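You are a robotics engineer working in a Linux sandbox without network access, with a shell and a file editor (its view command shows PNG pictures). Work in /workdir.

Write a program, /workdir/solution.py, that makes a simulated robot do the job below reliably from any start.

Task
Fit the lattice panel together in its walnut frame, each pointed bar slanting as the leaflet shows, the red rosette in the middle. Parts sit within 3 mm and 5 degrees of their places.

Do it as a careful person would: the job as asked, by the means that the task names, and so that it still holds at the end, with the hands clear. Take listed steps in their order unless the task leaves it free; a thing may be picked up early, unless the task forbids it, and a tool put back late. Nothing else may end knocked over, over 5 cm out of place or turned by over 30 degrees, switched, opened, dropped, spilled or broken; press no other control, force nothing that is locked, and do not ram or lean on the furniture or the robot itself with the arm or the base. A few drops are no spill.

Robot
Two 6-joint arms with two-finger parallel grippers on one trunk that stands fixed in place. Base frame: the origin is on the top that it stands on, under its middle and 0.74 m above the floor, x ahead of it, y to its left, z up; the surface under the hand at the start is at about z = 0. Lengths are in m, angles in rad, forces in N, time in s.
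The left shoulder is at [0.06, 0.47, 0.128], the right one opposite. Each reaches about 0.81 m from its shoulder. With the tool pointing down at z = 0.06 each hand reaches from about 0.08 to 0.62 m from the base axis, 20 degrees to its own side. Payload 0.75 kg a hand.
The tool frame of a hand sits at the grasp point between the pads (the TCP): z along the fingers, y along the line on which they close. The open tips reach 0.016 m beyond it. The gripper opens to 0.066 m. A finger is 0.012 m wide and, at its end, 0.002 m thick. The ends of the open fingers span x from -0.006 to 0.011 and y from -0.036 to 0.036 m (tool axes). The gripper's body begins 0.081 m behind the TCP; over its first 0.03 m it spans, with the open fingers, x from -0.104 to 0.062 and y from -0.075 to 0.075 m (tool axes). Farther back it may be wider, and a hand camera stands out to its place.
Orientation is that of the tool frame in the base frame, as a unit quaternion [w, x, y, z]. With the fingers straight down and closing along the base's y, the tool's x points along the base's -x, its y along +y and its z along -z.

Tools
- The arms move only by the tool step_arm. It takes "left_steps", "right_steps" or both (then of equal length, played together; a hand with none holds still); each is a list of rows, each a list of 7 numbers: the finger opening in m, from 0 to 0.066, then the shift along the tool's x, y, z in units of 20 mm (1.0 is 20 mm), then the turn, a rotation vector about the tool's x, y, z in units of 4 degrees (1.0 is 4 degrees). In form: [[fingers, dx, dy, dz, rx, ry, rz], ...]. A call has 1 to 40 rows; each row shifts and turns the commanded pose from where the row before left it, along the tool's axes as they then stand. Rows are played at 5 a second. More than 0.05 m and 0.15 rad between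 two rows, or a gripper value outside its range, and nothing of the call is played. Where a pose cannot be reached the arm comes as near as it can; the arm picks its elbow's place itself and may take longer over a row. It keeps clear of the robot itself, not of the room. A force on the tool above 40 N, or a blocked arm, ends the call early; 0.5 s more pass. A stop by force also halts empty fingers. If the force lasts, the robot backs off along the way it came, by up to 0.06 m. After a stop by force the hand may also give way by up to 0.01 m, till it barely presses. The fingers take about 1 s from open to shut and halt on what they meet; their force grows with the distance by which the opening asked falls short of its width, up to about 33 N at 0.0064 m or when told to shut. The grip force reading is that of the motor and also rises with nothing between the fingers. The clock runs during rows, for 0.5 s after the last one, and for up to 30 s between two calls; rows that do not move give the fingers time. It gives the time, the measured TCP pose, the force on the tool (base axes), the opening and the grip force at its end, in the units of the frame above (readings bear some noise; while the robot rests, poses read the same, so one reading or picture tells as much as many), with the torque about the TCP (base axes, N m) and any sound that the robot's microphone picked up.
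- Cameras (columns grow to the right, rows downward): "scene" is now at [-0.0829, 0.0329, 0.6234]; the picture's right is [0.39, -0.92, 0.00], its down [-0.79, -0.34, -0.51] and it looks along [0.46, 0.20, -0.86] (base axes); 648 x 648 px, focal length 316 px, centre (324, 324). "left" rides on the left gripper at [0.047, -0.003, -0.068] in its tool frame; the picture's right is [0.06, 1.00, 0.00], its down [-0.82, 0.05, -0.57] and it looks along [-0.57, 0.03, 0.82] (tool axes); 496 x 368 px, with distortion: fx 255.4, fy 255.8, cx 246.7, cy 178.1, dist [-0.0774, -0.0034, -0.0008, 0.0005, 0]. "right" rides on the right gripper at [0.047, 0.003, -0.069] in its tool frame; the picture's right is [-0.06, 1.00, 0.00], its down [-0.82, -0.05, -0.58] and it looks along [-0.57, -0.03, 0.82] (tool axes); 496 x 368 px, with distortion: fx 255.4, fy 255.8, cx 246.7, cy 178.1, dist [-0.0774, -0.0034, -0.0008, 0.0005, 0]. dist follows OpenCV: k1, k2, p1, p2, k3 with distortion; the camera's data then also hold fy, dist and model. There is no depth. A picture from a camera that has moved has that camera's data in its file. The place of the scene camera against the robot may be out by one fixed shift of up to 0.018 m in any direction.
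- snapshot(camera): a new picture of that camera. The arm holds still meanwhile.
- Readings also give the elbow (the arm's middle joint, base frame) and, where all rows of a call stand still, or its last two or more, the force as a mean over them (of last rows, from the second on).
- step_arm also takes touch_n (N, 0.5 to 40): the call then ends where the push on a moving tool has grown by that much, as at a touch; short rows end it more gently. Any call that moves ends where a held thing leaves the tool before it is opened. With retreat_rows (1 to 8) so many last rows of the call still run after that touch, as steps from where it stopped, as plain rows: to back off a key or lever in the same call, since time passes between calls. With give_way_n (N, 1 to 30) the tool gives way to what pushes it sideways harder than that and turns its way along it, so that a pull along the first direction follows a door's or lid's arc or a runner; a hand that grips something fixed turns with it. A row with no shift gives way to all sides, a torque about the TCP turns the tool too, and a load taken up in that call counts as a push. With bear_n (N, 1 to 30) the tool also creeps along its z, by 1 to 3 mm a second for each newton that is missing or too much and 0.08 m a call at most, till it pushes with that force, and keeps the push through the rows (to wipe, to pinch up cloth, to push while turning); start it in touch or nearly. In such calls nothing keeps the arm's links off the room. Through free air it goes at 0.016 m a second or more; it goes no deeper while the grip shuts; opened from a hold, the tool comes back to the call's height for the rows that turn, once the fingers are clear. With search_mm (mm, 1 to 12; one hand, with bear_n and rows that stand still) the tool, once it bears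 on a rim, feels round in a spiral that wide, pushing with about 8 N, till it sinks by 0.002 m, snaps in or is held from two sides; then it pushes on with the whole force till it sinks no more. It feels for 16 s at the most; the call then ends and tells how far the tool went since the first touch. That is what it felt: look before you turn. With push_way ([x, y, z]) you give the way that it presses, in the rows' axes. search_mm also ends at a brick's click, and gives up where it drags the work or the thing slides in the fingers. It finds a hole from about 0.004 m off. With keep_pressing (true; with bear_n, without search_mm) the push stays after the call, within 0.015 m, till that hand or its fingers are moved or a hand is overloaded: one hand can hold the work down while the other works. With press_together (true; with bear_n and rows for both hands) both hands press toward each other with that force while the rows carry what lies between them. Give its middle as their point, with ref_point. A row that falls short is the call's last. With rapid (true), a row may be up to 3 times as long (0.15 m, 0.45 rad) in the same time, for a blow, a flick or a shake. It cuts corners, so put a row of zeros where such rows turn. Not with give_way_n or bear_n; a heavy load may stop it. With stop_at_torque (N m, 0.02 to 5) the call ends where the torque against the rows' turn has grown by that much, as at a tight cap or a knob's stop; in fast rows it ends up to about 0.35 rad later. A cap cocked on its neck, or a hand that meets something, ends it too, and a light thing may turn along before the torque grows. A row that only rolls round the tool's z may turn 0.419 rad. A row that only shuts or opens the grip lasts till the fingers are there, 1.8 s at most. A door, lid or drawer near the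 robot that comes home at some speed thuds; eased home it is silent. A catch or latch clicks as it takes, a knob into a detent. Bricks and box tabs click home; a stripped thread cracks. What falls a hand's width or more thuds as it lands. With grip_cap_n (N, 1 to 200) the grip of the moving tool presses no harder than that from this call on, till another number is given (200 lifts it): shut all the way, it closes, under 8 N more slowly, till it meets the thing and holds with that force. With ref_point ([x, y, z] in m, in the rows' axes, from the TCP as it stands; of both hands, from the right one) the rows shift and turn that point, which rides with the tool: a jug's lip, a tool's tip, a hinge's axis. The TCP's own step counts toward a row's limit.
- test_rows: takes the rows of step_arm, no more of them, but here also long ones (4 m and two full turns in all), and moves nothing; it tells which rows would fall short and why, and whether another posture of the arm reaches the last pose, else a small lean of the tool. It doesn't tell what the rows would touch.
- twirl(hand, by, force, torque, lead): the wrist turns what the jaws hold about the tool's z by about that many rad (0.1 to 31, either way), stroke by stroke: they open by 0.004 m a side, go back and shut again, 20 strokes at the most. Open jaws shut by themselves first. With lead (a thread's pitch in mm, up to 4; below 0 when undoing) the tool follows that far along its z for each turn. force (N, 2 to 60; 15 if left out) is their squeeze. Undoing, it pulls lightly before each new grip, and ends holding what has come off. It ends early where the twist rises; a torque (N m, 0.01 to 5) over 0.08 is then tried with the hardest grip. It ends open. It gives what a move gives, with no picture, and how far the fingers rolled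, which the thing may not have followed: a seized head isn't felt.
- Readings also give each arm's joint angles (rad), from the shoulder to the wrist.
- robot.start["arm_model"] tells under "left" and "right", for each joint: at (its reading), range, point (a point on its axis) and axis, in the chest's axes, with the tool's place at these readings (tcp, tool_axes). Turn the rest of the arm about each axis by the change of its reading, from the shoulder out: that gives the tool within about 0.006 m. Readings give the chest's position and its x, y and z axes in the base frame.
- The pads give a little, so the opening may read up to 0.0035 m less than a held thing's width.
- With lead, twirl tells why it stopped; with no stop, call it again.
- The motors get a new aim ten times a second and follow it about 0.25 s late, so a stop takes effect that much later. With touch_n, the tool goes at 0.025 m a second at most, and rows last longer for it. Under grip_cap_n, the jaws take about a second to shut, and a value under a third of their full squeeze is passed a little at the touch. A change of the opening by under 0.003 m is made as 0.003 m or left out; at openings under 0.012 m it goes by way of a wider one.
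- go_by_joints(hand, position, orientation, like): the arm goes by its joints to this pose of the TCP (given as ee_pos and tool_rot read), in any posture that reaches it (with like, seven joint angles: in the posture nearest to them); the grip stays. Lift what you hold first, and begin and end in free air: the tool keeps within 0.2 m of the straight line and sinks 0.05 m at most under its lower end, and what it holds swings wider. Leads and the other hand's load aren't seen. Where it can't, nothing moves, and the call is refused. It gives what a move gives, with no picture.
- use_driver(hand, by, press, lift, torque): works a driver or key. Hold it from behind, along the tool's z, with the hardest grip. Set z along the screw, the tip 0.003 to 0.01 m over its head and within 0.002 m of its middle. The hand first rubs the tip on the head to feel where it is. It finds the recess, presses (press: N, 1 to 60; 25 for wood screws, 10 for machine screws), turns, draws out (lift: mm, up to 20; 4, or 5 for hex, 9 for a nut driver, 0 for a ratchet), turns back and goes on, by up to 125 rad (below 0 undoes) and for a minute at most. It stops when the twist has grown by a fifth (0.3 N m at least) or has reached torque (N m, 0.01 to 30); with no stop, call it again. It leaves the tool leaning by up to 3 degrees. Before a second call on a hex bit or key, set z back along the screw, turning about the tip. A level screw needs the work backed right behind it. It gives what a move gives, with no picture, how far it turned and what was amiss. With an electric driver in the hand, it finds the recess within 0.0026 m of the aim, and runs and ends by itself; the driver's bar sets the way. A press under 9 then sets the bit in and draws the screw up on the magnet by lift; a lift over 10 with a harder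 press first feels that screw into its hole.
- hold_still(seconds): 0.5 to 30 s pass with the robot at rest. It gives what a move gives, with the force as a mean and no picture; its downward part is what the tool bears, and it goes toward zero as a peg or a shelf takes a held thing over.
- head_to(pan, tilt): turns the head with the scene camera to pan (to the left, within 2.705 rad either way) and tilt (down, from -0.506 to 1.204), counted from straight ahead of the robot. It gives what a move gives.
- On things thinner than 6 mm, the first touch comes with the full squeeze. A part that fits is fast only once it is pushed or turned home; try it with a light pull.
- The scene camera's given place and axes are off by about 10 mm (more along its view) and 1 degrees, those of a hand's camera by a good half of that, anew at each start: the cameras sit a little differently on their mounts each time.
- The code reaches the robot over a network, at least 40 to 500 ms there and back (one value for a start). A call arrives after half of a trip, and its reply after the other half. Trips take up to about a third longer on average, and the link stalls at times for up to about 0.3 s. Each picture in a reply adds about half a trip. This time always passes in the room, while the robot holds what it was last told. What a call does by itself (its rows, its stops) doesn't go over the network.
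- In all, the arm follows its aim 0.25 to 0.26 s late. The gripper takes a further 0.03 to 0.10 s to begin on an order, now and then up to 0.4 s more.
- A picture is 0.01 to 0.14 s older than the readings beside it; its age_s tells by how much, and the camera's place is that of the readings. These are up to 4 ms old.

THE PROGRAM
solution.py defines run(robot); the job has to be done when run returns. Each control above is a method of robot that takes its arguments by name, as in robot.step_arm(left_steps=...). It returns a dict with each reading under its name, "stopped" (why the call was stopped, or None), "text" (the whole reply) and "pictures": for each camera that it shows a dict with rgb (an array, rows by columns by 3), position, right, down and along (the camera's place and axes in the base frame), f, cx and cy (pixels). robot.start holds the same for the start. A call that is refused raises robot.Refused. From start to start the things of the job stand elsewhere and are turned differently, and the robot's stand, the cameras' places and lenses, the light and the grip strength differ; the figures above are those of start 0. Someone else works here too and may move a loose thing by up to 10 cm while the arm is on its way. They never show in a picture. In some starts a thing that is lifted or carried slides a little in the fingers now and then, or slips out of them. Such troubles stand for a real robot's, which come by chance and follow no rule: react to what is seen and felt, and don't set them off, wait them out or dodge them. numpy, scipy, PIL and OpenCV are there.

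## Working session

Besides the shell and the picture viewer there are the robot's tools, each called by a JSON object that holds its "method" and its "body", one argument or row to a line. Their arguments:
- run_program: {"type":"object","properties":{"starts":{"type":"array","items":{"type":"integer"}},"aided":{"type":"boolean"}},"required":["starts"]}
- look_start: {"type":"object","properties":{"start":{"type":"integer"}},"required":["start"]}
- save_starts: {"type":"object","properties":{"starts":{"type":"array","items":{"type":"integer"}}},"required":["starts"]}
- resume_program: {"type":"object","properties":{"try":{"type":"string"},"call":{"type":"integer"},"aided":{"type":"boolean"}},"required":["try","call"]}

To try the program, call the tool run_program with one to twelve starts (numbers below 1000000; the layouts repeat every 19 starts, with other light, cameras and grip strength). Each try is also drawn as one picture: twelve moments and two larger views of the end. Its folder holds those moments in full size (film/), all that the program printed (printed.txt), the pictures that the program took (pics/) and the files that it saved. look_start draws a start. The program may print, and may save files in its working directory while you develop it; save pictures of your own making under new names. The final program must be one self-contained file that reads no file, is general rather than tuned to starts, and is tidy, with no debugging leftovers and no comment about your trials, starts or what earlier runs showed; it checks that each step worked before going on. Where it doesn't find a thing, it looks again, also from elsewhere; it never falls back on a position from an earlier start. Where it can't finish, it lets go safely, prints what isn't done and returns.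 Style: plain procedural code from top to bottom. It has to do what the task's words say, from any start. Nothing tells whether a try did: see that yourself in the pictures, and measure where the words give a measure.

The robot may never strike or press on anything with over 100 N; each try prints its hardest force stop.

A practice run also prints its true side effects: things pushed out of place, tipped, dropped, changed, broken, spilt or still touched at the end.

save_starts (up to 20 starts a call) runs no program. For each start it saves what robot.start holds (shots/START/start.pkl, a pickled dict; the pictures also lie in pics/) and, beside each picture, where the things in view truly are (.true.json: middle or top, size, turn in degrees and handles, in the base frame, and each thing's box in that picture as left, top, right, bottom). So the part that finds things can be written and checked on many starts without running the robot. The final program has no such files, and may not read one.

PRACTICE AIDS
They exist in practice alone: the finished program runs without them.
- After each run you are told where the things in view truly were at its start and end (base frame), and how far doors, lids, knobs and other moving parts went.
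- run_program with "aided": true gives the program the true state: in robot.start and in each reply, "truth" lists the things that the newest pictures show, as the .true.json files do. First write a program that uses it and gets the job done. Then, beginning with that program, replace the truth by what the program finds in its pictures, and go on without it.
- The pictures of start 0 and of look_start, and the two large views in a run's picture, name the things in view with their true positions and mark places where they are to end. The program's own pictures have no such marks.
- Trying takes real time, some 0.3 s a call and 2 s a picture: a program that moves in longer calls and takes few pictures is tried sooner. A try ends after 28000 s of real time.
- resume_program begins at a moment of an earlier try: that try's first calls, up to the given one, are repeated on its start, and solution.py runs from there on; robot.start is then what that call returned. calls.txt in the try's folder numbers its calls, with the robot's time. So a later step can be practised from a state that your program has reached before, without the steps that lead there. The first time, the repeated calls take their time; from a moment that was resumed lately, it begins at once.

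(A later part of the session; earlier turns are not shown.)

```bash
cd /workdir; cat src/a_vision.py
```

```text
import cv2
import numpy as np
from scipy.optimize import least_squares, linear_sum_assignment
from scipy.spatial.transform import Rotation

MAT, FELT, WALNUT, MAPLE, OAK, RED, BLACK, WHITE, ANY, NOT_RED = range(10)
# per material: mean and spread of ln(R/G), ln(B/G) and ln(brightness / the mat's brightness)
COLOURS = np.array([
    [-0.14, -0.125, -0.15, 0.045, 0.045, 0.40],
    [-0.13, 0.19, -0.55, 0.06, 0.08, 0.35],
    [0.25, -0.15, -0.55, 0.075, 0.07, 0.55],
    [0.04, -0.17, 0.30, 0.05, 0.065, 0.30],
    [0.18, -0.46, -0.05, 0.07, 0.11, 0.42],
    [0.85, -0.25, -0.45, 0.28, 0.16, 0.50],
    [-0.02, -0.02, -1.30, 0.05, 0.06, 0.45],
    [-0.02, 0.00, 0.25, 0.04, 0.045, 0.35]])
# per material: how readily it passes for each of them in glare or deep shade
ALIKE = np.float32([
    [1.0, 0.2, 0.0, 0.0, 0.0, 0.0, 0.3, 0.1],
    [0.1, 1.0, 0.0, 0.0, 0.0, 0.0, 0.8, 0.0],
    [0.0, 0.0, 1.0, 0.0, 0.1, 0.1, 0.2, 0.0],
    [0.0, 0.0, 0.1, 1.0, 0.3, 0.0, 0.0, 0.9],
    [0.0, 0.0, 0.4, 0.4, 1.0, 0.0, 0.0, 0.1],
    [0.0, 0.0, 0.1, 0.0, 0.0, 1.0, 0.0, 0.0],
    [0.0, 0.0, 0.0, 0.0, 0.0, 0.0, 1.0, 0.0],
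    [0.0, 0.0, 0.0, 0.0, 0.0, 0.0, 0.0, 1.0],
    [0.8, 0.8, 0.8, 0.8, 0.8, 0.8, 0.8, 0.8],
    [0.9, 0.9, 0.9, 0.9, 0.9, 0.0, 0.9, 0.9]])
LINE = 10


def turn(v):
    return cv2.Rodrigues(np.array(v, float))[0]


def turn_of(R):
    return Rotation.from_matrix(R).as_rotvec()


def squared(axes):
    return Rotation.from_matrix(np.array(axes).T).as_matrix()


def placed(p, R=None):
    T = np.eye(4)
    T[:3, 3] = p
    if R is not None:
        T[:3, :3] = R
    return T


def flat(x, y, z, yaw):
    return placed([x, y, z], turn([0, 0, yaw]))


def yaw_of(T):
    return np.arctan2(T[1, 0], T[0, 0])


def wrapped(angle, period=2 * np.pi):
    return (angle + period / 2) % period - period / 2


def inv(T):
    return placed(-T[:3, :3].T @ T[:3, 3], T[:3, :3].T)


def apply(T, P):
    return np.asarray(P, float) @ T[:3, :3].T + T[:3, 3]


def twist(d):
    return placed(d[:3], turn(d[3:]))


def twist_of(T):
    return np.r_[T[:3, 3], turn_of(T[:3, :3])]


def prism(outline, z0, z1, material):
    """A convex upright prism as planes (normal, offset); the outline runs anticlockwise."""
    a = np.array(outline, float)
    d = np.roll(a, -1, 0) - a
    n = np.c_[d[:, 1], -d[:, 0]] / np.linalg.norm(d, axis=1)[:, None]
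    planes = np.c_[n, np.zeros(len(a)), (n * a).sum(1)]
    return np.vstack([planes, [0, 0, 1, z1], [0, 0, -1, -z0]]), material


def box(x0, x1, y0, y1, z0, z1, material):
    return prism([(x0, y0), (x1, y0), (x1, y1), (x0, y1)], z0, z1, material)


def rim(outline, z, closed=True):
    pts = [(x, y, z) for x, y in outline]
    return list(zip(pts, pts[1:] + pts[:1] if closed else pts[1:]))


def posts(outline, z0, z1):
    return [((x, y, z0), (x, y, z1)) for x, y in outline]


def shape(solids, edges, spacing=0.002):
    """A model to track: its solids and points spread along its edges."""
    points, tangents, ids = [], [], []
    for k, (a, b) in enumerate(edges):
        a, b = np.array(a, float), np.array(b, float)
        length = np.linalg.norm(b - a)
        n = max(2, round(length / spacing)) if length > 0.003 else 1
        points.append(a + (b - a) * ((np.arange(n) + 0.5) / n)[:, None])
        tangents.append(np.tile((b - a) / n, (n, 1)))
        ids += [k] * n
    return dict(solids=solids, points=np.vstack(points), tangents=np.vstack(tangents), ids=np.array(ids))


def turned(solids, edges, Q):
    return [(np.c_[p[:, :3] @ Q.T, p[:, 3]], m) for p, m in solids], [(Q @ a, Q @ b) for a, b in edges]


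def frame_shape(OUT=0.1077, IN=0.09215, POCKET=0.0971, SLOT=0.0045, PITCH=0.032, TOP=0.022, FLOOR=0.0063):
    solids, edges = [box(-IN, IN, -IN, IN, 0, FLOOR, FELT)], []
    line = [(IN, -IN)]
    for c in (-PITCH, PITCH):
        line += [(IN, c - SLOT), (POCKET, c - SLOT), (POCKET, c + SLOT), (IN, c + SLOT)]
    line.append((IN, IN))
    for k in range(4):
        side = [box(POCKET, OUT, -OUT, OUT, 0, TOP, WALNUT), box(IN, POCKET, -IN, IN, 0, FLOOR, FELT)]
        for a, b in ((-POCKET, -PITCH - SLOT), (-PITCH + SLOT, PITCH - SLOT), (PITCH + SLOT, POCKET)):
            side.append(box(IN, POCKET, a, b, 0, TOP, WALNUT))
        outer = [(OUT, -OUT), (OUT, OUT)]
        lines = rim(line, TOP, False) + rim(line, FLOOR, False) + posts(line[1:-1], FLOOR, TOP)
        lines += rim(outer, TOP, False) + posts(outer[:1], 0, TOP)
        side, lines = turned(side, lines, turn([0, 0, k * np.pi / 2]))
        solids += side
        edges += lines
    return shape(solids, edges)


def strip_shape(notch_up, L=0.0965, W=0.004, H=0.009, PITCH=0.032, NOTCH=0.0048):
    s = 1 if notch_up else -1
    solids = [box(-L, L, -W, W, *sorted((0, -s * H)), MAPLE)]
    profile = [(-L, -s * H), (-L, s * H)]
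    for a, b in ((-L, -PITCH - NOTCH), (-PITCH + NOTCH, PITCH - NOTCH), (PITCH + NOTCH, L)):
        solids.append(box(a, b, -W, W, *sorted((0, s * H)), MAPLE))
    for c in (-PITCH, PITCH):
        profile += [(c - NOTCH, s * H), (c - NOTCH, 0), (c + NOTCH, 0), (c + NOTCH, s * H)]
    profile += [(L, s * H), (L, -s * H)]
    edges = [((x, -W, z), (x, W, z)) for x, z in profile if abs(x) == L]
    for y in (-W, W):
        pts = [(x, y, z) for x, z in profile]
        edges += list(zip(pts, pts[1:] + pts[:1]))
    return shape(solids, edges)


def flat_strip_shape(L=0.0965, W=0.009, H=0.004):
    outline = [(-L, -W), (L, -W), (L, W), (-L, W)]
    return shape([prism(outline, -H, H, MAPLE)], rim(outline, H) + rim(outline, -H) + posts(outline, -H, H))


def bar_shape(roll, L=0.039, W=0.004, H=0.009, TIP=0.0043):
    outline = [(-L, 0), (TIP - L, -W), (L - TIP, -W), (L, 0), (L - TIP, W), (TIP - L, W)]
    edges = rim(outline, H) + rim(outline, -H) + posts(outline, -H, H)
    return shape(*turned([prism(outline, -H, H, OAK)], edges, turn([roll, 0, 0])), 0.0015)


def rosette_shape(R=0.0269, H=0.013):
    ring = [(R * np.cos(a), R * np.sin(a)) for a in np.arange(48) * np.pi / 24]
    return shape([prism(ring, -H, H, RED)], rim(ring, H) + rim(ring, -H))


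def colour_features(rgb):
    ln = np.log(rgb + 8)
    return np.stack([ln[..., 0] - ln[..., 1], ln[..., 2] - ln[..., 1], np.log(rgb.mean(-1) + 8)], -1)


def mat_colour(features, known):
    """The colour features of the mat, the greenest large surface, under this camera's cast; the known ones if little of it shows."""
    F = features[::2, ::2].reshape(-1, 3)
    F = F[F[:, 2] > min(4.0, np.median(F[:, 2]))]
    if known is None:
        hues = np.arange(-0.6, 0.6, 0.01)
        counts = np.histogram2d(F[:, 0], F[:, 1], np.r_[hues, 0.6] - 0.005)[0]
        counts = cv2.GaussianBlur(counts, (0, 0), 2)
        best = np.argmax(counts * (counts > 0.05 * counts.max()) * np.exp(-20 * (hues[:, None] + hues)))
        known = np.r_[hues[best // len(hues)], hues[best % len(hues)], 5.0]
    for _ in range(3):
        alike = F[np.linalg.norm(F[:, :2] - known[:2], axis=1) < 0.09]
        if len(alike) > 1500:
            known = np.r_[np.median(alike[:, :2], 0), np.percentile(alike[:, 2], 70)]
    return known


def camera_pose(pic):
    return placed(pic['position'], squared([pic['right'], pic['down'], pic['along']]))


def make_view(pic, mat=None):
    """A picture freed of distortion, with the likelihood of each material at each pixel."""
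    rgb = pic['rgb'].astype(np.float32)
    f, cx, cy = pic['f'], pic['cx'] - 0.5, pic['cy'] - 0.5
    valid = np.ones(rgb.shape[:2], np.uint8)
    if 'dist' in pic:
        K = np.array([[f, 0, cx], [0, pic['fy'], cy], [0, 0, 1]])
        cx, cy, size = cx + 35, cy + 25, (rgb.shape[1] + 70, rgb.shape[0] + 50)
        maps = cv2.initUndistortRectifyMap(K, np.array(pic['dist'], float), None,
                                           np.array([[f, 0, cx], [0, f, cy], [0, 0, 1]]), size, cv2.CV_32FC1)
        rgb = np.clip(cv2.remap(rgb, *maps, cv2.INTER_CUBIC), 0, 255)
        valid = cv2.erode(cv2.remap(valid, *maps, cv2.INTER_NEAREST), np.ones((5, 5), np.uint8))
    features = colour_features(cv2.GaussianBlur(rgb, (0, 0), 0.9))
    mat = mat_colour(features, mat)
    F = (features - (mat - [*COLOURS[MAT, :2], 0])).astype(np.float32)
    grain = (2.0 / np.exp(features[..., 2]))[..., None] ** 2 * np.float32([1, 1, 0])
    score = []
    for c in COLOURS.astype(np.float32):
        var = c[3:] ** 2 + grain
        score.append(-3.5 * np.log1p(((F - c[:3]) ** 2 / var).sum(-1) / 4) - 0.5 * np.log(var[..., 0] * var[..., 1] * var[..., 2]))
    score = np.exp(np.stack(score, -1))
    likely = score / score.sum(-1, keepdims=True) * valid[..., None]
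    return dict(rgb=rgb, likely=likely.astype(np.float32), fingers=np.zeros_like(valid), f=f, c=np.array([cx, cy]), mat=mat, T=camera_pose(pic))


def pixels(view, P):
    X = apply(inv(view['T']), P)
    return X[..., :2] / np.maximum(X[..., 2:], 1e-3) * view['f'] + view['c']


def rays(view, uv):
    d = np.concatenate([(uv - view['c']) / view['f'], np.ones(uv.shape[:-1] + (1,))], -1) @ view['T'][:3, :3].T
    return d / np.linalg.norm(d, axis=-1, keepdims=True)


def on_plane(view, uv, z):
    d = rays(view, np.asarray(uv, float))
    return view['T'][:3, 3] + d * ((z - view['T'][2, 3]) / np.minimum(d[..., 2], -1e-3))[..., None]


def sample(image, uv):
    uv = uv.astype(np.float32)
    flat_uv = uv.reshape(-1, uv.shape[-2], 2)
    parts = [cv2.remap(np.ascontiguousarray(image[..., k:k + 4]), flat_uv, None, cv2.INTER_LINEAR) for k in range(0, image.shape[2], 4)]
    return np.concatenate([p.reshape(uv.shape[:-1] + (-1,)) for p in parts], -1)


def cast(bodies, origin, dirs):
    """Distance, material and surface normal of what each ray meets first; the mat if nothing else."""
    dist = np.full(len(dirs), 9.0)
    material = np.full(len(dirs), MAT)
    normal = np.tile([0, 0, 1.0], (len(dirs), 1))
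    for body in bodies:
        R = body['T'][:3, :3]
        o, d = (origin - body['T'][:3, 3]) @ R, dirs @ R
        radius = np.linalg.norm(body['shape']['points'], axis=1).max() + 0.003
        near = np.flatnonzero(o @ o - (d @ o) ** 2 < radius ** 2)
        d = d[near].T
        for planes, m in body['shape']['solids']:
            slope = planes[:, :3] @ d
            t = (planes[:, 3] - planes[:, :3] @ o)[:, None] / np.where(slope == 0, 1e-12, slope)
            entering = np.where(slope < 0, t, -9)
            t0 = entering.max(0, initial=-9)
            hit = (t0 > 0) & (t0 < np.where(slope < 0, 9, t).min(0, initial=9)) & (t0 < dist[near] - 1e-6)
            k = near[hit]
            dist[k], material[k] = t0[hit], m
            normal[k] = planes[entering[:, hit].argmax(0), :3] @ R.T
    return dist, material, normal


def visible_edges(view, bodies):
    """The models' edge points that the view should show, with the materials on their two sides."""
    tracked = [k for k, b in enumerate(bodies) if 'sigma' in b]
    owner = np.concatenate([np.full(len(bodies[k]['shape']['points']), k) for k in tracked])
    local = np.vstack([bodies[k]['shape']['points'] for k in tracked])
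    ids = np.concatenate([bodies[k]['shape']['ids'] for k in tracked])
    P = np.vstack([apply(bodies[k]['T'], bodies[k]['shape']['points']) for k in tracked])
    step = np.vstack([bodies[k]['shape']['tangents'] @ bodies[k]['T'][:3, :3].T for k in tracked])
    uv = pixels(view, P)
    along = pixels(view, P + step) - uv
    span = np.linalg.norm(along, axis=1)
    h, w = view['fingers'].shape
    origin = view['T'][:3, 3]
    ok = (uv > 3).all(1) & (uv < [w - 4, h - 4]).all(1) & ((P - origin) @ view['T'][:3, 2] > 0.02) & (span > 0.3)
    k = np.flatnonzero(ok)
    held = np.array([b.get('held', False) for b in bodies])[owner]
    k = k[held[k] | (view['fingers'][uv[k, 1].astype(int), uv[k, 0].astype(int)] == 0)]
    k = k[cast(bodies, origin, rays(view, uv[k]))[0] > np.linalg.norm(P[k] - origin, axis=1) - 4e-4]
    n = np.c_[-along[k, 1], along[k, 0]] / span[k, None]
    probes = uv[k, None] + n[:, None] * np.array([-3, -0.4, 0.4, 3])[:, None]
    _, material, normal = cast(bodies, origin, rays(view, probes).reshape(-1, 3))
    material, up = material.reshape(-1, 4), normal[:, 2].reshape(-1, 4) > 0.7
    own = np.array([b['shape']['solids'][0][1] for b in bodies])[owner[k]]
    behind = (held[k] | (own == RED))[:, None] & (material != own[:, None])
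    material, up = np.where(behind, np.where(own == RED, NOT_RED, ANY)[:, None], material), up | behind
    plain = (material[:, 0] == material[:, 1]) & (material[:, 2] == material[:, 3])
    sharp = (up[:, 0] == up[:, 1]) & (up[:, 2] == up[:, 3])
    good = plain & ((material[:, 1] != material[:, 2]) | (sharp & (up[:, 1] != up[:, 2])))
    weight = np.minimum(span[k] / 4, 1) * np.where(sharp, 1, 0.15)
    k = k[good]
    return dict(owner=owner[k], local=local[k], uv=uv[k], n=n[good], a=material[good, 1], b=material[good, 2],
                rising=np.where(up[good, 2], 1, -1), weight=weight[good], line=np.unique(owner[k] * 1000 + ids[k], return_inverse=True)[1])


def find_edges(view, e, reach):
    """For each expected edge point, the offset in pixels to the real edge, whether there is one, and whether a finger hides it."""
    s = np.arange(-reach - 4, reach + 4.1, 0.5)
    uv = e['uv'][:, None] + e['n'][:, None] * s[:, None]
    side = np.c_[e['n'][:, 1], -e['n'][:, 0]][:, None]
    rgb = (sample(view['rgb'], uv - side) + sample(view['rgb'], uv) + sample(view['rgb'], uv + side)) / 3
    likely = sample(view['likely'], uv)
    rows = np.arange(len(uv))
    pa, pb = (np.einsum('nsm,nm->ns', likely, ALIKE[e[k]]) for k in 'ab')
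    match = np.sqrt((pa[:, :-16] + pa[:, 3:-13]) * (pb[:, 16:] + pb[:, 13:-3])) / 2
    change = (rgb[:, 10:-6] - rgb[:, 6:-10]) / np.sqrt(rgb[:, 8:-8].mean(-1, keepdims=True) + 20)
    same = e['a'] == e['b']
    brighter = change.sum(-1) * e['rising'][:, None] / 1.7
    strength = np.where(same[:, None], np.maximum(brighter, -0.7 * brighter), np.linalg.norm(change, axis=-1))
    score = match * np.minimum(strength, 1 + 0.2 * strength) * (1 - 0.35 * (s[8:-8] / reach) ** 2)
    best = score.argmax(1)
    found = (match[rows, best] > 0.4) & (strength[rows, best] > np.where(same, 1.2, 0.9)) & (best > 0) & (best < score.shape[1] - 1)
    window = rgb[rows[:, None], best[:, None] + np.arange(2, 15)]
    towards = window[:, -3:].mean(1) - window[:, :3].mean(1)
    slope = np.maximum((np.diff(window, axis=1) * towards[:, None]).sum(-1), 0) ** 2 + 1e-9
    offset = s[8:-8][best] + (slope * np.arange(-2.75, 2.8, 0.5)).sum(1) / slope.sum(1)
    middle = likely[:, len(s) // 2 - 5:len(s) // 2 + 6]
    hidden = (middle[..., BLACK] + 1 - middle.sum(-1)).max(1) > 0.5
    return offset, found, hidden


def match_edges(views, bodies, reach):
    """The edge points of all the views, each with what was found near it; None if there are hardly any."""
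    matches = []
    for k, view in enumerate(views):
        e = visible_edges(view, bodies)
        if len(e['uv']) >= 5:
            offset, found, hidden = find_edges(view, e, reach)
            matches.append(dict(e, target=e['uv'] + e['n'] * offset[:, None], found=found, hidden=hidden,
                                view=np.full(len(found), k), line=e['line'] * len(views) + k))
    return {key: np.concatenate([e[key] for e in matches]) for key in matches[0]} if matches else None


def fit(views, bodies, reaches=(12, 6, 3, 2)):
    """Moves the bodies, each within its sigma, until their edges lie on those in the views, which are all of one camera.
    Those that ride also move with the first. Each gets its support: the share of its edges in sight that were met."""
    sigma = np.concatenate([b.get('sigma', np.zeros(6)) for b in bodies])
    rides = np.array([b.get('rides', False) for b in bodies])
    pivots = [placed(b.get('pivot', np.zeros(3))) for b in bodies]
    x, free = np.zeros(len(sigma)), sigma > 0
    f, centre = views[0]['f'], views[0]['c']
    for b in bodies:
        b.update(support=0.0, met=0.0, shown=0.0)
    for reach in reaches:
        e = match_edges(views, bodies, reach)
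        if e is None:
            return None
        eyes = np.array([view['T'] for view in views])[e['view']]
        trust = e['found'] * e['weight']
        trust /= 1 + np.bincount(e['line'], trust)[e['line']] / LINE
        for tolerance in (reach, reach * 0.6, reach * 0.35, reach * 0.25):
            Ts = np.array([b['T'] for b in bodies])
            P = np.einsum('nij,nj->ni', Ts[e['owner'], :3, :3], e['local']) + Ts[e['owner'], :3, 3]
            X = np.einsum('nji,nj->ni', eyes[:, :3, :3], P - eyes[:, :3, 3])
            error = ((e['target'] - X[:, :2] / X[:, 2:] * f - centre) * e['n']).sum(1)
            g = np.einsum('nij,nj->ni', eyes[:, :3, :3], f / X[:, 2:] * np.c_[e['n'], -(e['n'] * X[:, :2]).sum(1) / X[:, 2]])
            J = np.zeros((len(X), len(sigma)))
            for k, T in enumerate(Ts @ pivots):
                moved = (e['owner'] == k) | (rides[e['owner']] & (k == 0))
                if free[6 * k]:
                    J[moved, 6 * k:6 * k + 6] = np.c_[g[moved] @ T[:3, :3], np.cross(P[moved] - T[:3, 3], g[moved]) @ T[:3, :3]]
            J = J[:, free] * sigma[free]
            weight = trust / (1 + (error / tolerance) ** 2) ** 2 / (0.35 + 0.1 * reach) ** 2
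            H = J.T @ (J * weight[:, None]) + np.eye(free.sum())
            d = np.zeros(len(sigma))
            d[free] = np.linalg.solve(H, J.T @ (weight * error) - x[free] / sigma[free]) * sigma[free]
            x += d
            carry = bodies[0]['T'] @ twist(d[:6]) @ inv(bodies[0]['T'])
            for k, b in enumerate(bodies):
                if free[6 * k]:
                    b['T'] = (carry @ b['T'] if rides[k] else b['T']) @ pivots[k] @ twist(d[6 * k:6 * k + 6]) @ inv(pivots[k])
    e['good'] = e['found'] & (np.abs(error) < 1.1)
    cov = np.zeros((len(sigma), len(sigma)))
    cov[np.ix_(free, free)] = np.linalg.inv(H) * np.outer(sigma[free], sigma[free])
    for k, b in enumerate(bodies):
        weight = e['weight'] * (e['owner'] == k) / (1 + np.bincount(e['line'], e['weight'])[e['line']] / LINE)
        met, shown = weight[e['good']].sum(), weight[e['good'] | ~e['hidden']].sum()
        b.update(met=met, shown=shown, support=met / (shown + 0.3), cov=cov[6 * k:6 * k + 6, 6 * k:6 * k + 6])
    return e
```

```bash
cd /workdir; cat src/b_find.py
```

```text
# ---------------------------------------------------------------- finding things

# A strip is a lower one if its notches are on top and an upper one if they are underneath; a flat part lies on its side.
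SHAPES = dict(frame=frame_shape(), lower=strip_shape(True), upper=strip_shape(False), strip=strip_shape(False), bar=bar_shape(0),
              rosette=rosette_shape(), flat_strip=flat_strip_shape(), flat_bar=bar_shape(np.pi / 2))
SORT = {kind: 'strip' if kind in ('lower', 'upper') else kind for kind in SHAPES}
FAMILY = {kind: sort.replace('flat_', '') for kind, sort in SORT.items()}
# per sort: materials, half length, half width and height
OUTLINES = dict(frame=([WALNUT], 0.1077, 0.1077, 0.022), rosette=([RED], 0.0275, 0.0275, 0.026),
                strip=([MAPLE, WHITE], 0.0965, 0.004, 0.018), flat_strip=([MAPLE, WHITE], 0.0965, 0.009, 0.008),
                bar=([OAK], 0.037, 0.004, 0.018), flat_bar=([OAK], 0.038, 0.009, 0.008))
LEAN = 0.364
TABLE = (np.array([0.33, 0.0]), np.array([0.36, 0.8]))
CELL = 0.004


def table_grid(centre, half, cell):
    xs, ys = (c + np.arange(-h, h + cell / 2, cell) for c, h in zip(centre, np.broadcast_to(half, 2)))
    return np.stack(np.meshgrid(xs, ys, 0.0, indexing='ij'), -1)[:, :, 0]


def seen_at(view, P):
    """The likelihood of each material where the view shows these points; all zero outside the picture."""
    ahead = (P - view['T'][:3, 3]) @ view['T'][:3, 2] > 0.02
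    return sample(view['likely'], np.where(ahead[..., None], pixels(view, P), -9))


def outline_masks(kind, yaw, cell):
    """From above: the inside of a thing, a band along its sides and the spots beyond its ends."""
    _, length, width, _ = OUTLINES[kind]
    n = int(np.ceil((np.hypot(length, width) + 0.014) / cell))
    x, y = np.meshgrid(np.arange(-n, n + 1) * cell, np.arange(-n, n + 1) * cell, indexing='ij')
    u, v = np.abs(x * np.cos(yaw) + y * np.sin(yaw)), np.abs(y * np.cos(yaw) - x * np.sin(yaw))
    if kind == 'frame':
        off = np.abs(np.maximum(u, v) - 0.1) - 0.0077
    elif kind == 'rosette':
        off = np.hypot(u, v) - length
    else:
        off = np.maximum(u - length, v - width)
    band = (off > 0.005) & (off < 0.011)
    masks = [off < -0.001, band, band & (v < width) if width < length else band]
    return [m.astype(np.float32) / m.sum() for m in masks]


def find_things(view, kind, centre, half, cell, least=0.5, base=0.0):
    """Places (score, pose) where the view shows a thing of this kind standing at the height base, the best first."""
    materials, length, width, height = OUTLINES[kind]
    grid = table_grid(centre, np.add(half, length), cell)
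    levels = np.stack([seen_at(view, grid + [0, 0, base + height * k]) for k in (0.3 if kind == 'frame' else 0.15, 0.5, 0.85)])
    hidden = 1 - levels.sum(-1) + levels[..., BLACK]
    solid = (levels[..., materials].sum(-1) + 0.45 * hidden).min(0)
    ground = (levels[..., MAT] + levels[..., FELT] + 0.45 * hidden).max(0)
    beside = solid if kind == 'frame' else (solid + 1 - ground) / 2
    yaws = np.radians(dict(frame=np.arange(-45, 45, 3), strip=np.arange(-90, 90, 2.5), bar=np.arange(-90, 90, 6), rosette=[0])[FAMILY[kind]])
    scores = []
    for yaw in yaws:
        inside, band, ends = outline_masks(kind, yaw, cell)
        scores.append(cv2.filter2D(solid, -1, inside - 0.3 * ends, borderType=cv2.BORDER_CONSTANT) - 0.8 * cv2.filter2D(beside, -1, band))
    scores = np.array(scores)
    best, which = scores.max(0), scores.argmax(0)
    best[(np.abs(grid[..., :2] - centre) > half).any(-1)] = 0
    found = []
    while best.max() > least and len(found) < 12:
        at = np.unravel_index(best.argmax(), best.shape)
        T = flat(*grid[at][:2], 0 if kind == 'frame' else base + height / 2, yaws[which[at]])
        found.append((best[at], T))
        best[(np.abs(apply(inv(T), grid)[..., :2]) < [length + 0.012, width + 0.009]).all(-1)] = 0
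    return found


def distance_map(free):
    """For each cell of the table, how far it lies from the nearest one that isn't free; below 0 among those."""
    free = free.astype(np.uint8)
    return (cv2.distanceTransform(free, cv2.DIST_L2, 5) - cv2.distanceTransform(1 - free, cv2.DIST_L2, 5)) * CELL


def on_map(distances, P):
    cells = np.clip(np.rint((P[..., :2] - TABLE[0] + TABLE[1]) / CELL).astype(int), 0, np.array(distances.shape) - 1)
    return distances[cells[..., 0], cells[..., 1]]


def find_easels(views):
    """For each y of the table, the x from which on a leaflet or the wall stands on it, leaning back."""
    grid = table_grid(*TABLE, CELL)
    covered = np.zeros(grid.shape[:2], np.uint8)
    for view in views:
        levels = np.stack([seen_at(view, grid + [LEAN * z, 0, z]) for z in np.arange(0.002, 0.16, 0.013)])
        paper = levels[..., MAPLE] + levels[..., WHITE]
        here = (paper[0] > 0.5) & (paper.mean(0) > 0.3) & (levels[..., MAT].max(0) < 0.5) & (grid[..., 0] > 0.3)
        covered |= cv2.morphologyEx(here.astype(np.uint8), cv2.MORPH_OPEN, np.ones((1, 9), np.uint8))
    covered[-1] = 1
    foot = covered.argmax(0)
    foot = cv2.morphologyEx(foot.astype(np.uint8)[None], cv2.MORPH_OPEN, np.ones((1, 25), np.uint8))[0]
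    return dict(y=grid[0, :, 1], x=grid[foot, 0, 0], distance=distance_map(np.arange(len(grid))[:, None] < foot))


def easel_distance(easels, P):
    return np.maximum(on_map(easels['distance'], P - P[..., 2:] * [LEAN, 0, 0]), P[..., 2] - 0.28)


def read_slants(view, easels):
    """The leaflet's view from above: per cell, row by row, how clearly its bar rises (+) or falls (-) to the right."""
    ys, zs = np.arange(0.7, -0.5, -0.001), np.arange(0.2, -0.02, -0.001)
    foot = np.interp(ys, easels['y'], cv2.medianBlur(easels['x'].astype(np.float32)[None], 5)[0])
    uv = pixels(view, np.stack(np.broadcast_arrays(foot + LEAN * zs[:, None], ys, zs[:, None]), -1))
    red = sample(view['likely'], uv)[..., RED]
    light = sample(view['rgb'], uv).mean(-1)
    paper = cv2.morphologyEx(cv2.blur(light, (5, 5)), cv2.MORPH_CLOSE, np.ones((125, 125), np.uint8))
    panel, fullest = None, 0.85
    for share in (0.4, 0.5, 0.6, 0.7):
        dark = np.zeros(light.shape, np.uint8)
        outlines = cv2.findContours((light < share * paper).astype(np.uint8), cv2.RETR_LIST, cv2.CHAIN_APPROX_NONE)[0]
        for outline in outlines:
            if max(cv2.boundingRect(outline)[2:]) < 170:
                cv2.fillPoly(dark, [outline], 1)
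        dark = cv2.morphologyEx(dark, cv2.MORPH_OPEN, np.ones((17, 17), np.uint8))
        for contour in cv2.findContours(dark, cv2.RETR_EXTERNAL, cv2.CHAIN_APPROX_NONE)[0]:
            (u, v), size, angle = cv2.minAreaRect(contour)
            full = cv2.contourArea(contour) / (size[0] * size[1] + 1)
            square = 70 < min(size) and max(size) < min(135, 1.25 * min(size)) and abs(wrapped(angle, 90)) < 8
            if square and full > fullest and red[int(v), int(u)] > 0.4:
                panel, fullest = contour[:, 0], full
    if panel is None:
        return None
    rim_px = uv[panel[:, 1], panel[:, 0]].astype(np.float32)
    corners = rim_px[[(panel @ d).argmax() for d in ([-1, -1], [1, -1], [1, 1], [-1, 1])]]
    centre = corners.mean(0)
    corners = centre + (corners - centre) * np.sqrt(cv2.contourArea(rim_px) / cv2.contourArea(corners))
    to_picture = cv2.getPerspectiveTransform(np.float32([[-1, -1], [1, -1], [1, 1], [-1, 1]]) * np.float32(0.1077), np.float32(corners))
    steps = np.r_[-0.02:-0.007:6j, 0.007:0.02:6j]
    cells = np.array([(c, r) for r in (-0.064, 0, 0.064) for c in (-0.064, 0, 0.064)])
    lines = cells[:, None, None] + np.array([[1, -1], [1, 1]])[:, None] * steps[:, None]
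    wood = sample(view['rgb'], cv2.perspectiveTransform(lines.reshape(-1, len(steps), 2), to_picture))[..., 0].reshape(9, 2, -1).mean(-1)
    return np.log((wood[:, 0] + 1) / (wood[:, 1] + 1)).reshape(3, 3)
```

```bash
cd /workdir; cat src/c_arm.py src/d_survey.py
```

```text
# ---------------------------------------------------------------- the arms

JOINTS = [0, 1, 3, 4, 5, 6]
# how far the shoulder and the elbow give per N m, and how far the other joints trail their aim
GIVE = 0.0083
DRAG = np.array([0.004, 0, 0, 0.0015, 0.001, 0.004])
OPEN = 0.066
TRAVEL = 0.08
DOWN = np.diag([1.0, -1.0, -1.0])
WAIST = 1.335
NOTHING = np.zeros((0, 3))
BODY = np.array([(x, y, z) for z in (-0.081, -0.111) for x, y in
                 ((-0.104, -0.03), (-0.104, 0.03), (-0.03, -0.075), (-0.03, 0.075), (0.035, -0.075), (0.035, 0), (0.035, 0.075))]
                + [(-0.104, 0, -0.15), (0, -0.075, -0.081), (0, 0.075, -0.081)]
                + [(x, y, -0.2) for x in (-0.035, 0.035) for y in (-0.035, 0.035)])
CAMERA = np.array([(x, y, z) for x, z in ((0.064, -0.056), (0.075, -0.078)) for y in (-0.022, 0.022)])
FINGERS = np.array([(0, y, z) for y, z in ((-0.02, 0.012), (0.02, 0.012), (-0.045, -0.04), (0.045, -0.04))])
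FINGER = np.array([(7.7, 0, 16), (-1.5, 0, 16), (-30, 5, -62), (-10, 100, -55), (19, 70, -37), (19, 24, -36), (7.7, 2, 16)]) * 1e-3


def make_arm(start, hand):
    model = start['arm_model'][hand]
    chest = placed(start['chest position'], squared(start['chest axes']))
    axes = np.array(model['axis'])[JOINTS] @ chest[:3, :3].T
    home = chest @ placed(model['tcp'], squared(model['tool_axes']))
    at = np.array(model['at'])[JOINTS]
    return dict(hand=hand, at=at, read=at, home=home, aim=home, limits=np.array(model['range'])[JOINTS],
                axes=axes / np.linalg.norm(axes, axis=1)[:, None], points=apply(chest, np.array(model['point'])[JOINTS]),
                mount=inv(home) @ camera_pose(start['pictures'][hand]), errors=np.zeros(12), way=np.zeros(6), sag=np.zeros(6), doubt=1e-3,
                opening=OPEN, width=start[hand + '_gripper_width'], load=NOTHING, parked=False)


def forward(arm, q, jacobian=False):
    R, t = np.eye(3), np.zeros(3)
    axes, points = np.zeros((6, 3)), np.zeros((6, 3))
    for j in range(6):
        axes[j], points[j] = R @ arm['axes'][j], R @ arm['points'][j] + t
        S = turn(axes[j] * (q[j] - arm['at'][j]))
        R, t = S @ R, S @ (t - points[j]) + points[j]
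    T = placed(t, R) @ arm['home']
    return (T, np.c_[np.cross(axes, T[:3, 3] - points), axes].T) if jacobian else T


def gap(A, B):
    """The shift and the turn from pose A to pose B, in base axes."""
    return np.r_[B[:3, 3] - A[:3, 3], turn_of(B[:3, :3] @ A[:3, :3].T)]


def solve(arm, T, q):
    q = np.array(q, float)
    for _ in range(15):
        now, J = forward(arm, q, True)
        error = gap(now, T)
        if np.abs(error).max() < 2e-5:
            return q
        step = np.linalg.solve(J.T @ J + 1e-6 * np.eye(6), J.T @ error)
        q += step * min(1, 0.5 / np.abs(step).max())
    return None


def wrist_reach(arm, T):
    return np.linalg.norm(apply(T, [0, 0, -0.2]) - arm['points'][1])


def posture(arm, T):
    """The joint angles, elbow up, that put the tool at T with some room to spare; None if there are none."""
    if not 0.15 < wrist_reach(arm, T) < 0.592:
        return None
    out = apply(T, [0, 0, -0.2]) - arm['points'][1]
    side, bearing = np.sign(arm['axes'][0, 2]), np.arctan2(out[1], out[0])
    spread, rise = np.arccos(np.linalg.norm(out) / 0.607), np.arctan2(out[2], np.hypot(*out[:2]))
    q = np.array([side * bearing, 1.37 - rise - spread, 0.2 + 2 * spread, 0, np.pi / 2 + rise - spread, 0])
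    now, J = forward(arm, q, True)
    q[5] = np.sign(J[5, 5]) * wrapped(yaw_of(T) - yaw_of(now))
    q = solve(arm, T, q)
    if q is None:
        return None
    q[5] = wrapped(q[5] - arm['errors'][5]) + arm['errors'][5]
    room = np.minimum(q - arm['errors'][:6] - arm['limits'][:, 0], arm['limits'][:, 1] - q + arm['errors'][:6])
    return q if room.min() > 0.09 and q[4] > 0.2 and abs(q[0] - arm['errors'][0]) < WAIST + 0.01 else None


def joints(arm):
    return arm['read'] + arm['errors'][:6]


def tool(arm):
    return forward(arm, joints(arm))


def true_camera(arm, read, errors):
    return forward(arm, read + errors[:6]) @ arm['mount'] @ twist(errors[6:])


def take_reading(job, reply):
    for hand, arm in job['arms'].items():
        q = np.array(reply[hand + '_joint angles'])[JOINTS]
        T, J = forward(arm, q, True)
        arm['read'] = q + np.linalg.pinv(J[:3]) @ (reply[hand + '_ee_pos'] - T[:3, 3])
        arm['width'], force = reply[hand + '_gripper_width'], reply[hand + '_wrist_force']
        arm['torque'] = J.T @ np.r_[force, np.cross(-0.2 * T[:3, 2], force)]


def mask_fingers(view, T, width):
    for side in (-1, 1):
        outline = (FINGER + [0, width / 2, 0]) * [1, side, 1]
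        cv2.fillPoly(view['fingers'], [pixels(view, apply(T, outline)).astype(np.int32)], 1)
    view['fingers'] = cv2.dilate(view['fingers'], np.ones((15, 15), np.uint8))


def look(job, arm):
    picture = job['robot'].snapshot(camera=arm['hand'])['pictures'][arm['hand']]
    view = make_view(picture, arm.get('mat'))
    read = solve(arm, view['T'] @ inv(arm['mount']), arm['read'])
    arm.update(mat=view['mat'], read=arm['read'] if read is None else read)
    view['T'] = true_camera(arm, arm['read'], arm['errors'])
    mask_fingers(view, tool(arm), arm['width'])
    return view


def trailing(arm, q):
    """How far friction keeps each joint behind its aim, on the way that it is going; the shoulder's grows with its load."""
    reach = np.linalg.norm((apply(forward(arm, q), [0, 0, -0.2]) - arm['points'][1])[:2])
    torque = np.where(arm['way'] > 0, [0, 2.3 * reach, 0.8, 0, 0, 0], [0, 4 * reach, 1.05, 0, 0, 0])
    return arm['way'] * (DRAG + GIVE * torque)


def learn_sag(arm, lag, distance):
    """Refines each joint's sag from how far off its aim it came to rest, less what friction and contact account for (a Kalman filter)."""
    behind = arm['way'] * DRAG
    behind[1:3] = -GIVE * arm['torque'][1:3]
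    doubt = arm['doubt'] + 0.001 ** 2 + (0.015 * distance) ** 2
    gain = doubt / (doubt + 0.004 ** 2)
    arm.update(sag=arm['sag'] + gain * (lag + behind - arm['sag']), doubt=doubt * (1 - gain))


def play(job, arm, rows):
    """Plays rows and takes the readings. False if they were refused, stopped or fell short."""
    try:
        reply = job['robot'].step_arm(**{arm['hand'] + '_steps': rows})
    except job['robot'].Refused:
        note('REFUSED')  #D
        reply = None
    else:
        take_reading(job, reply)
    if reply is None or reply['stopped'] or 'out of reach' in reply['text']:
        arm.update(aim=forward(arm, arm['read']), way=np.zeros(6))
        return False
    return True


def follow(job, arm, path, opening=None):
    """Takes the arm through these joint angles, a row each, aiming past the joints' friction. False if it was stopped."""
    arm['opening'] = arm['opening'] if opening is None else opening
    arm['parked'] = False
    first = last = joints(arm)
    rows = []
    for q in path:
        moves = np.abs(q - last) > 0.0012
        arm['way'], last = np.where(moves, np.sign(q - last), arm['way']), np.where(moves, q, last)
        asked = q - arm['errors'][:6] - arm['sag'] + trailing(arm, q)
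        aim = forward(arm, asked)
        step = twist_of(inv(arm['aim']) @ aim)
        n = int(max(np.linalg.norm(step[:3]) / 0.048, np.linalg.norm(step[3:]) / 0.145)) + 1
        for k in range(n):
            shift = turn(-step[3:] * k / n) @ step[:3] / n
            rows.append([float(v) for v in (arm['opening'], *shift / 0.02, *step[3:] / n / np.radians(4))])
        arm['aim'] = aim
    for k in range(0, len(rows), 40):
        if not play(job, arm, rows[k:k + 40]):
            return False
    learn_sag(arm, arm['read'] - asked, np.linalg.norm((joints(arm) - first)[:5]))
    DBG['miss'] = gap(forward(arm, path[-1]), tool(arm))  #D
    DBG['follows'].append(dict(hand=arm['hand'], time=DBG['time'], first=first, path=np.array(path), end=joints(arm), miss=DBG['miss'], sag=arm['sag'], torque=arm['torque'], way=arm['way'], caller=[sys._getframe(i).f_code.co_name for i in (1, 2, 3)]))  #D
    return True


def between(A, B, t):
    d = gap(A, B) * t
    return placed(A[:3, 3] + d[:3], turn(d[3:]) @ A[:3, :3])


def glide(job, arm, poses, opening=None, pace=0.02):
    """Takes the tool in straight lines through these poses, by pace a row at the most."""
    path, A = [joints(arm)], tool(arm)
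    for B in poses:
        d = gap(A, B)
        n = int(max(np.linalg.norm(d[:3]), 0.15 * np.linalg.norm(d[3:])) / pace) + 1
        for k in range(1, n + 1):
            path.append(solve(arm, between(A, B, k / n), path[-1]))
            if path[-1] is None:
                return False
        A = B
    return follow(job, arm, path[1:], opening)


def settle(job, arm, T, within=0.001, tries=4):
    """Corrects the tool's pose until the readings put it at T."""
    for _ in range(tries):
        error = gap(tool(arm), T)
        if max(np.linalg.norm(error[:3]), 0.1 * np.linalg.norm(error[3:])) < within:
            return True
        if not glide(job, arm, [T]):
            return False
    return np.linalg.norm(gap(tool(arm), T)[:3]) < 0.004


def grip(job, arm, opening, rows=1):
    """Moves the fingers alone."""
    arm['opening'] = opening
    play(job, arm, [[float(opening), 0, 0, 0, 0, 0, 0]] * rows)


def raised(T, height):
    return placed([0, 0, height]) @ T


def carried(Ts, points):
    return np.einsum('...ij,nj->...ni', Ts[..., :3, :3], points) + Ts[..., None, :3, 3]


def clearance(job, Ts, load):
    """How far a hand at each of these poses, with what it holds, stays from the leaflets, the trunk and the arms' bases."""
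    P = carried(Ts, np.vstack([BODY, FINGERS, CAMERA, load]))
    room = np.minimum(easel_distance(job['easels'], P), np.hypot(P[..., 0], P[..., 1]) - np.where(P[..., 2] < 0.03, 0.05, 0.035))
    radius = np.repeat([0.088, 0.088, 0.06, 0.07], [len(BODY), len(FINGERS), len(CAMERA), len(load)])
    for arm in job['arms'].values():
        off = np.linalg.norm(P[..., :2] - arm['points'][1, :2], axis=-1)
        room = np.minimum(room, np.maximum(off - radius, P[..., 2] - 0.22))
    return room.min(-1)


def strain(job, arm, Ts):
    """How awkward each of these working poses and the way down to it are: 0 if easy, infinite if out of reach."""
    above = Ts.copy()
    above[..., 2, 3] = np.maximum(above[..., 2, 3], TRAVEL)
    both = np.stack([Ts, above])
    out = carried(both, [[0, 0, -0.2]])[..., 0, :] - arm['points'][1]
    reach, bearing = np.linalg.norm(out, axis=-1), np.arctan2(out[0, ..., 1], out[0, ..., 0])
    waist = np.abs(bearing - np.sign(arm['axes'][0, 2]) * arm['errors'][0])
    slope = np.arcsin(out[..., 2] / reach) - np.arccos(np.minimum(reach / 0.607, 1))
    forearm = np.stack([np.cos(bearing) * np.cos(slope), np.sin(bearing) * np.cos(slope), np.sin(slope)], -1)
    hinge = np.cross(forearm, Ts[..., :3, 2])
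    bend = np.linalg.norm(hinge, axis=-1)
    roll = np.arccos(np.clip((hinge * Ts[..., :3, 1]).sum(-1) / (bend + 1e-9), -1, 1))
    room = clearance(job, both, NOTHING).min(0)
    low = carried(Ts, np.vstack([BODY, CAMERA]))[..., 2].min(-1)
    margins = np.stack([(0.59 - reach.max(0)) / 0.04, (reach.min(0) - 0.155) / 0.03, (WAIST - waist) / 0.05, (2.75 - roll.max(0)) / 0.3,
                        (bend.min(0) - 0.3) / 0.2, (room - 0.008) / 0.03, (low - 0.022) / 0.025])
    return np.where(margins.min(0) > 0, 6 * (np.maximum(1 - margins, 0) ** 2).sum(0), np.inf)


def spread_out(arm, stops):
    path = []
    for a, b in zip(stops, stops[1:]):
        speed = forward(arm, (a + b) / 2, True)[1] @ (b - a)
        n = int(max(np.linalg.norm(speed[:3]) / 0.035, np.linalg.norm(speed[3:]) / 0.125)) + 1
        path += [a + (b - a) * k / n for k in range(1, n + 1)]
    return path


def travel(job, arm, T, opening=None):
    """Takes the tool to T above the things on the table, by the shortest way round that stays clear."""
    for other in job['arms'].values():
        if other is not arm and not other['parked'] and not park(job, other):
            return False
    return swing(job, arm, T, opening)


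def swing(job, arm, T, opening=None):
    now = tool(arm)
    if now[2, 3] < TRAVEL - 0.015 and not glide(job, arm, [raised(now, TRAVEL - now[2, 3])]):
        return False
    a, b, goal = joints(arm), posture(arm, raised(T, max(0, TRAVEL - T[2, 3]))), posture(arm, T)
    if b is None or goal is None:
        return False
    ways = [[a, b], [a, np.r_[a[:5], b[5]], b], [a, np.r_[b[:5], a[5]], b]]
    for radius in (0.44, 0.36, 0.28):
        tucked = posture(arm, placed(np.r_[arm['points'][1, :2] + [radius, 0], max(now[2, 3], TRAVEL + 0.01)], turn([0, 0, np.pi]) @ DOWN))
        via = [[np.r_[waist, tucked[1:5], roll] for roll in (a[5], b[5])] for waist in (a[0], b[0])]
        ways += [[a, via[0][0], via[1][1], b], [a, via[0][0], via[0][1], via[1][1], b], [a, via[0][0], via[1][0], via[1][1], b]]
    best = None
    for stops in ways:
        path = spread_out(arm, stops + [goal])
        poses = np.array([forward(arm, q) for q in path])
        room = np.minimum(clearance(job, poses, arm['load']), poses[:, 2, 3] - min(TRAVEL, T[2, 3]) + 0.035)
        cost = len(path) + 3000 * np.maximum(0.02 - room, 0).max() + 300 * np.maximum(0.02 - room, 0).sum()
        if best is None or cost < best[0]:
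            best = cost, path
        if room.min() > 0.02 and stops is ways[0]:
            break
    path = [a] + best[1]
    return follow(job, arm, path[1:-1] + [goal + (path[-2] - goal) * rest for rest in (0.4, 0.12, 0)], opening)


def park(job, arm):
    T = placed(np.r_[arm['points'][1, :2] + [0.27, 0], 0.27], turn([0, 0, np.pi]) @ DOWN)
    arm['parked'] = swing(job, arm, T) or swing(job, arm, T)
    return arm['parked']


# ---------------------------------------------------------------- looking round and calibrating

ARM_SIGMA = np.r_[0.012, 0.012, 0.012, 0.03, 0.03, 0.06, 0.006, 0.006, 0.008, 0.01, 0.01, 0.01]
PANS = (0.45, 0.0, -0.45)


def scene_views(job):
    for arm in job['arms'].values():
        if not arm['parked']:
            park(job, arm)
    views = []
    for pan, fix in zip(PANS, job['fixes']):
        job['robot'].head_to(pan=pan, tilt=1.0)
        views.append(make_view(job['robot'].snapshot(camera='scene')['pictures']['scene']))
        views[-1]['T'] = fix @ views[-1]['T']
    return views


def hand_views(job):
    """Views from high above of the table round each arm."""
    views = []
    for arm in job['arms'].values():
        for radius, bearing in ((0.2, 0.4), (0.42, 0.4), (0.42, -0.4), (0.2, -0.4), (0.2, -1.1), (0.42, -1.1)):
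            way = bearing * np.sign(arm['points'][1, 1])
            T = flat(*arm['points'][1, :2], 0.27, way + np.pi) @ placed([-radius, 0, 0], DOWN)
            if np.isfinite(strain(job, arm, T[None])[0]) and travel(job, arm, T, OPEN):
                views.append(look(job, arm))
    return views


def level(T, z=0.0):
    return flat(T[0, 3], T[1, 3], z, yaw_of(T))


def quarter_turn(T, like):
    """The turn by whole right angles that brings T's heading nearest to that of another pose."""
    return flat(0, 0, 0, np.round((yaw_of(like) - yaw_of(T)) / (np.pi / 2)) * np.pi / 2)


def frame_in(view, near, half, cell, least=0.4):
    """The frame as a view of uncertain pose shows it, fitted with full freedom; None if it isn't found."""
    for _, T in find_things(view, 'frame', near, half, cell, least)[:1]:
        body = dict(shape=SHAPES['frame'], T=T, sigma=np.r_[0.02, 0.02, 0.012, 0.04, 0.04, 0.06])
        span = view['f'] * 0.012 / np.linalg.norm(view['T'][:3, 3] - T[:3, 3])
        if fit([view], [body], [max(2, round(span * k)) for k in (1.5, 1, 0.5, 0.25, 0, 0)]) and body['support'] > 0.45 and body['met'] > 30:
            return body
    return None


def frame_on_table(views):
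    found = [f for view in views for f in find_things(view, 'frame', *TABLE, 0.004, 0.35)]
    return max(found, key=lambda f: f[0])[1] if found else None


def adjust(job):
    """Finds the joints' offsets, the cameras' seats and the frame's place that best explain all sightings of the frame.
    False, with nothing changed, if they can't be explained."""
    arms = list(job['arms'].values())
    sigma = np.r_[ARM_SIGMA, ARM_SIGMA, 0.05, 0.05, 0.2]
    guess = job['frame']

    def misfit(z):
        x = z * sigma
        frame = guess @ flat(x[24], x[25], 0, x[26])
        out = [z]
        for k, arm in enumerate(arms):
            for read, seen, whiten in arm['sightings']:
                out.append(whiten @ twist_of(inv(true_camera(arm, read, x[12 * k:12 * k + 12]) @ seen) @ frame))
        return np.concatenate(out)

    result = least_squares(misfit, np.r_[arms[0]['errors'], arms[1]['errors'], 0, 0, 0] / sigma, max_nfev=15)
    note('adjust', [len(arm['sightings']) for arm in arms], 'worst %.1f %.1f' % (np.abs(result.fun[:27]).max(), np.abs(result.fun[27:]).max()))  #D
    if np.abs(result.fun).max() > 4.5:
        return False
    x = result.x * sigma
    job['frame'] = guess @ flat(x[24], x[25], 0, x[26])
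    for k, arm in enumerate(arms):
        arm['errors'] = x[12 * k:12 * k + 12]
    return True


def viewpoint(job, arm, bearing, back, height, aside):
    """A pose from which the hand's camera faces the frame, as near as the arm allows to the one asked for."""
    centre, shoulder = job['frame'][:2, 3], arm['points'][1, :2]
    way = np.arctan2(*(shoulder - centre)[::-1]) + bearing
    wanted = centre + back * np.array([np.cos(way), np.sin(way)])
    spots = table_grid(wanted, 0.2, 0.02).reshape(-1, 3)[:, :2]
    spots = spots[np.linalg.norm(spots - centre, axis=1) > 0.06]
    poses = np.array([flat(*spot, height, np.arctan2(*(spot - centre)[::-1]) + aside) @ placed([0, 0, 0], DOWN) for spot in spots])
    return poses[(strain(job, arm, poses) + np.linalg.norm(spots - wanted, axis=1) / 0.03).argmin()]


def calibrate(job, arm):
    """Looks at the frame from several sides to learn where the hand and its camera truly are. False if the sightings disagree."""
    for stand in ((0, 0.13, 0.16, 0), (-0.8, 0.09, 0.09, -0.3), (-1.6, 0.11, 0.15, 0), (0, 0.07, 0.08, 0.3),
                  (0.8, 0.11, 0.15, 0.3), (1.6, 0.09, 0.09, 0), (0, 0.18, 0.1, -0.3)):
        if not travel(job, arm, viewpoint(job, arm, *stand), OPEN):
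            continue
        view = look(job, arm)
        body = frame_in(view, job['frame'][:2, 3], 0.07, 0.003, 0.25)
        if body is None:
            save('noframe', view)  #D
            continue
        turned = quarter_turn(body['T'], job['frame'])
        cov = np.kron(np.eye(2), turned[:3, :3].T) @ body['cov'] @ np.kron(np.eye(2), turned[:3, :3])
        whiten = np.linalg.inv(np.linalg.cholesky(4 * cov + np.diag(np.r_[[3e-4] * 3, [1.5e-3] * 3] ** 2)))
        arm['sightings'].append((arm['read'], inv(view['T']) @ body['T'] @ turned, whiten))
        if not adjust(job):
            return False
    return len(arm['sightings']) >= 3


def footprint_distance(kind, T, P):
    """How far points lie, seen from above, outside a thing of this kind at T."""
    _, length, width, _ = OUTLINES[SORT[kind]]
    local = np.abs(apply(inv(level(T)), P)[..., :2])
    if kind == 'rosette':
        return np.linalg.norm(local, axis=-1) - length
    off = local - [length, width]
    return np.linalg.norm(np.maximum(off, 0), axis=-1) + np.minimum(off.max(-1), 0)


def free_room(job, P, but=None):
    """How far points on the table lie from the frame and the loose parts."""
    things = [dict(kind='frame', T=job['frame'])] + [p for p in job['parts'] if p is not but]
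    return np.min([footprint_distance(t['kind'], t['T'], P) for t in things], axis=0)


def add_part(job, kind, T):
    if not any(FAMILY[p['kind']] == FAMILY[kind] and footprint_distance(p['kind'], p['T'], T[:3, 3]) < 0.011 for p in job['parts']):
        job['parts'].append(dict(kind=kind, T=T, misses=0))


def parts_in(job, views, kind, least):
    """The poses at which the views show parts of this kind on the open table, the clearest first."""
    found = sorted((f for view in views for f in find_things(view, kind, *TABLE, 0.003, least)), key=lambda f: -f[0])
    return [T for _, T in found if min(easel_distance(job['easels'], T[:3, 3]), footprint_distance('frame', job['frame'], T[:3, 3])) > 0]


def take_stock(job, views):
    """Lists the parts that stand on the table, and maps what else is on it."""
    job['parts'] = []
    for kind in ('strip', 'bar', 'rosette'):
        for T in parts_in(job, views, kind, 0.52):
            add_part(job, kind, T)
    grid = table_grid(*TABLE, CELL)
    other = (np.max([seen_at(view, grid)[..., MAT] for view in views], axis=0) < 0.3) & (free_room(job, grid) > 0.03)
    other = cv2.morphologyEx(other.astype(np.uint8), cv2.MORPH_OPEN, np.ones((2, 2), np.uint8))
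    job['clutter'] = distance_map(cv2.morphologyEx(other, cv2.MORPH_CLOSE, np.ones((7, 7), np.uint8)) == 0)


def survey(job, from_hands=False):
    """Finds the frame and the loose parts anew. Gives the views that it took."""
    views = (hand_views(job) if from_hands else []) + scene_views(job)
    T = frame_on_table(views)
    if T is not None:
        job['frame'] = job['seen'] = T @ quarter_turn(T, job['frame'])
    take_stock(job, views)
    note('survey', job['frame'][:2, 3] * 1e3, [p['kind'] for p in job['parts']])  #D
    return views


def get_bearings(job):
    """Finds the frame and calibrates both hands and the scene camera on it. The scene views taken last, or None."""
    views = scene_views(job)
    for _ in range(5):
        job.update(easels=find_easels(views), frame=frame_on_table(views))
        for arm in job['arms'].values():
            arm.update(sightings=[], errors=np.zeros(12))
        if job['frame'] is None:
            job['frame'] = frame_on_table(hand_views(job))
        agreed = job['frame'] is not None and all(calibrate(job, arm) for arm in job['arms'].values())
        before, views = views, scene_views(job)
        if not agreed:
            continue
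        seen = [[frame_in(view, job['frame'][:2, 3], 0.06, 0.003) for view in pair] for pair in zip(before, views)]
        shifts = [gap(a['T'] @ quarter_turn(a['T'], b['T']), b['T']) if b else np.ones(6) for a, b in seen if a]
        note('shifts', [mm(d) for d in shifts])  #D
        if min((np.hypot(d[0], d[1]) + 0.1 * abs(d[5]) for d in shifts), default=0) < 0.004:
            for k, (view, (_, body)) in enumerate(zip(views, seen)):
                if body is not None:
                    job['fixes'][k] = job['frame'] @ inv(body['T'] @ quarter_turn(body['T'], job['frame']))
                    view['T'] = job['fixes'][k] @ view['T']
            job.update(easels=find_easels(views), seen=job['frame'], home=job['frame'][:2, 3])
            return views
    return None


def read_leaflet(job, views):
    """The slant of the bar in each cell, as the leaflet shows it; None if it can't be made out, from the hands either."""
    for _ in range(3):
        slants = sum((s for s in (read_slants(view, job['easels']) for view in views) if s is not None), np.zeros((3, 3)))
        note('slants', slants.ravel())  #D
        if np.abs(np.delete(slants, 4)).min() > 0.3:
            return slants
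        views = hand_views(job) + scene_views(job)
    return None


def list_places(slants):
    """Where each part belongs, in the frame's axes."""
    places = [('lower', flat(x, 0, 0.0153, np.pi / 2)) for x in (0.032, -0.032)]
    places += [('upper', flat(0, y, 0.0153, 0)) for y in (0.032, -0.032)]
    places += [('rosette', flat(0, 0, 0.0193, np.pi / 4))]
    places += [('bar', flat(0.064 * (1 - r), 0.064 * (1 - c), 0.0153, -np.sign(slants[r, c]) * np.pi / 4))
               for r in range(3) for c in range(3) if (r, c) != (1, 1)]
    return [dict(kind=kind, T=T, done=False, jams=0) for kind, T in places]
```

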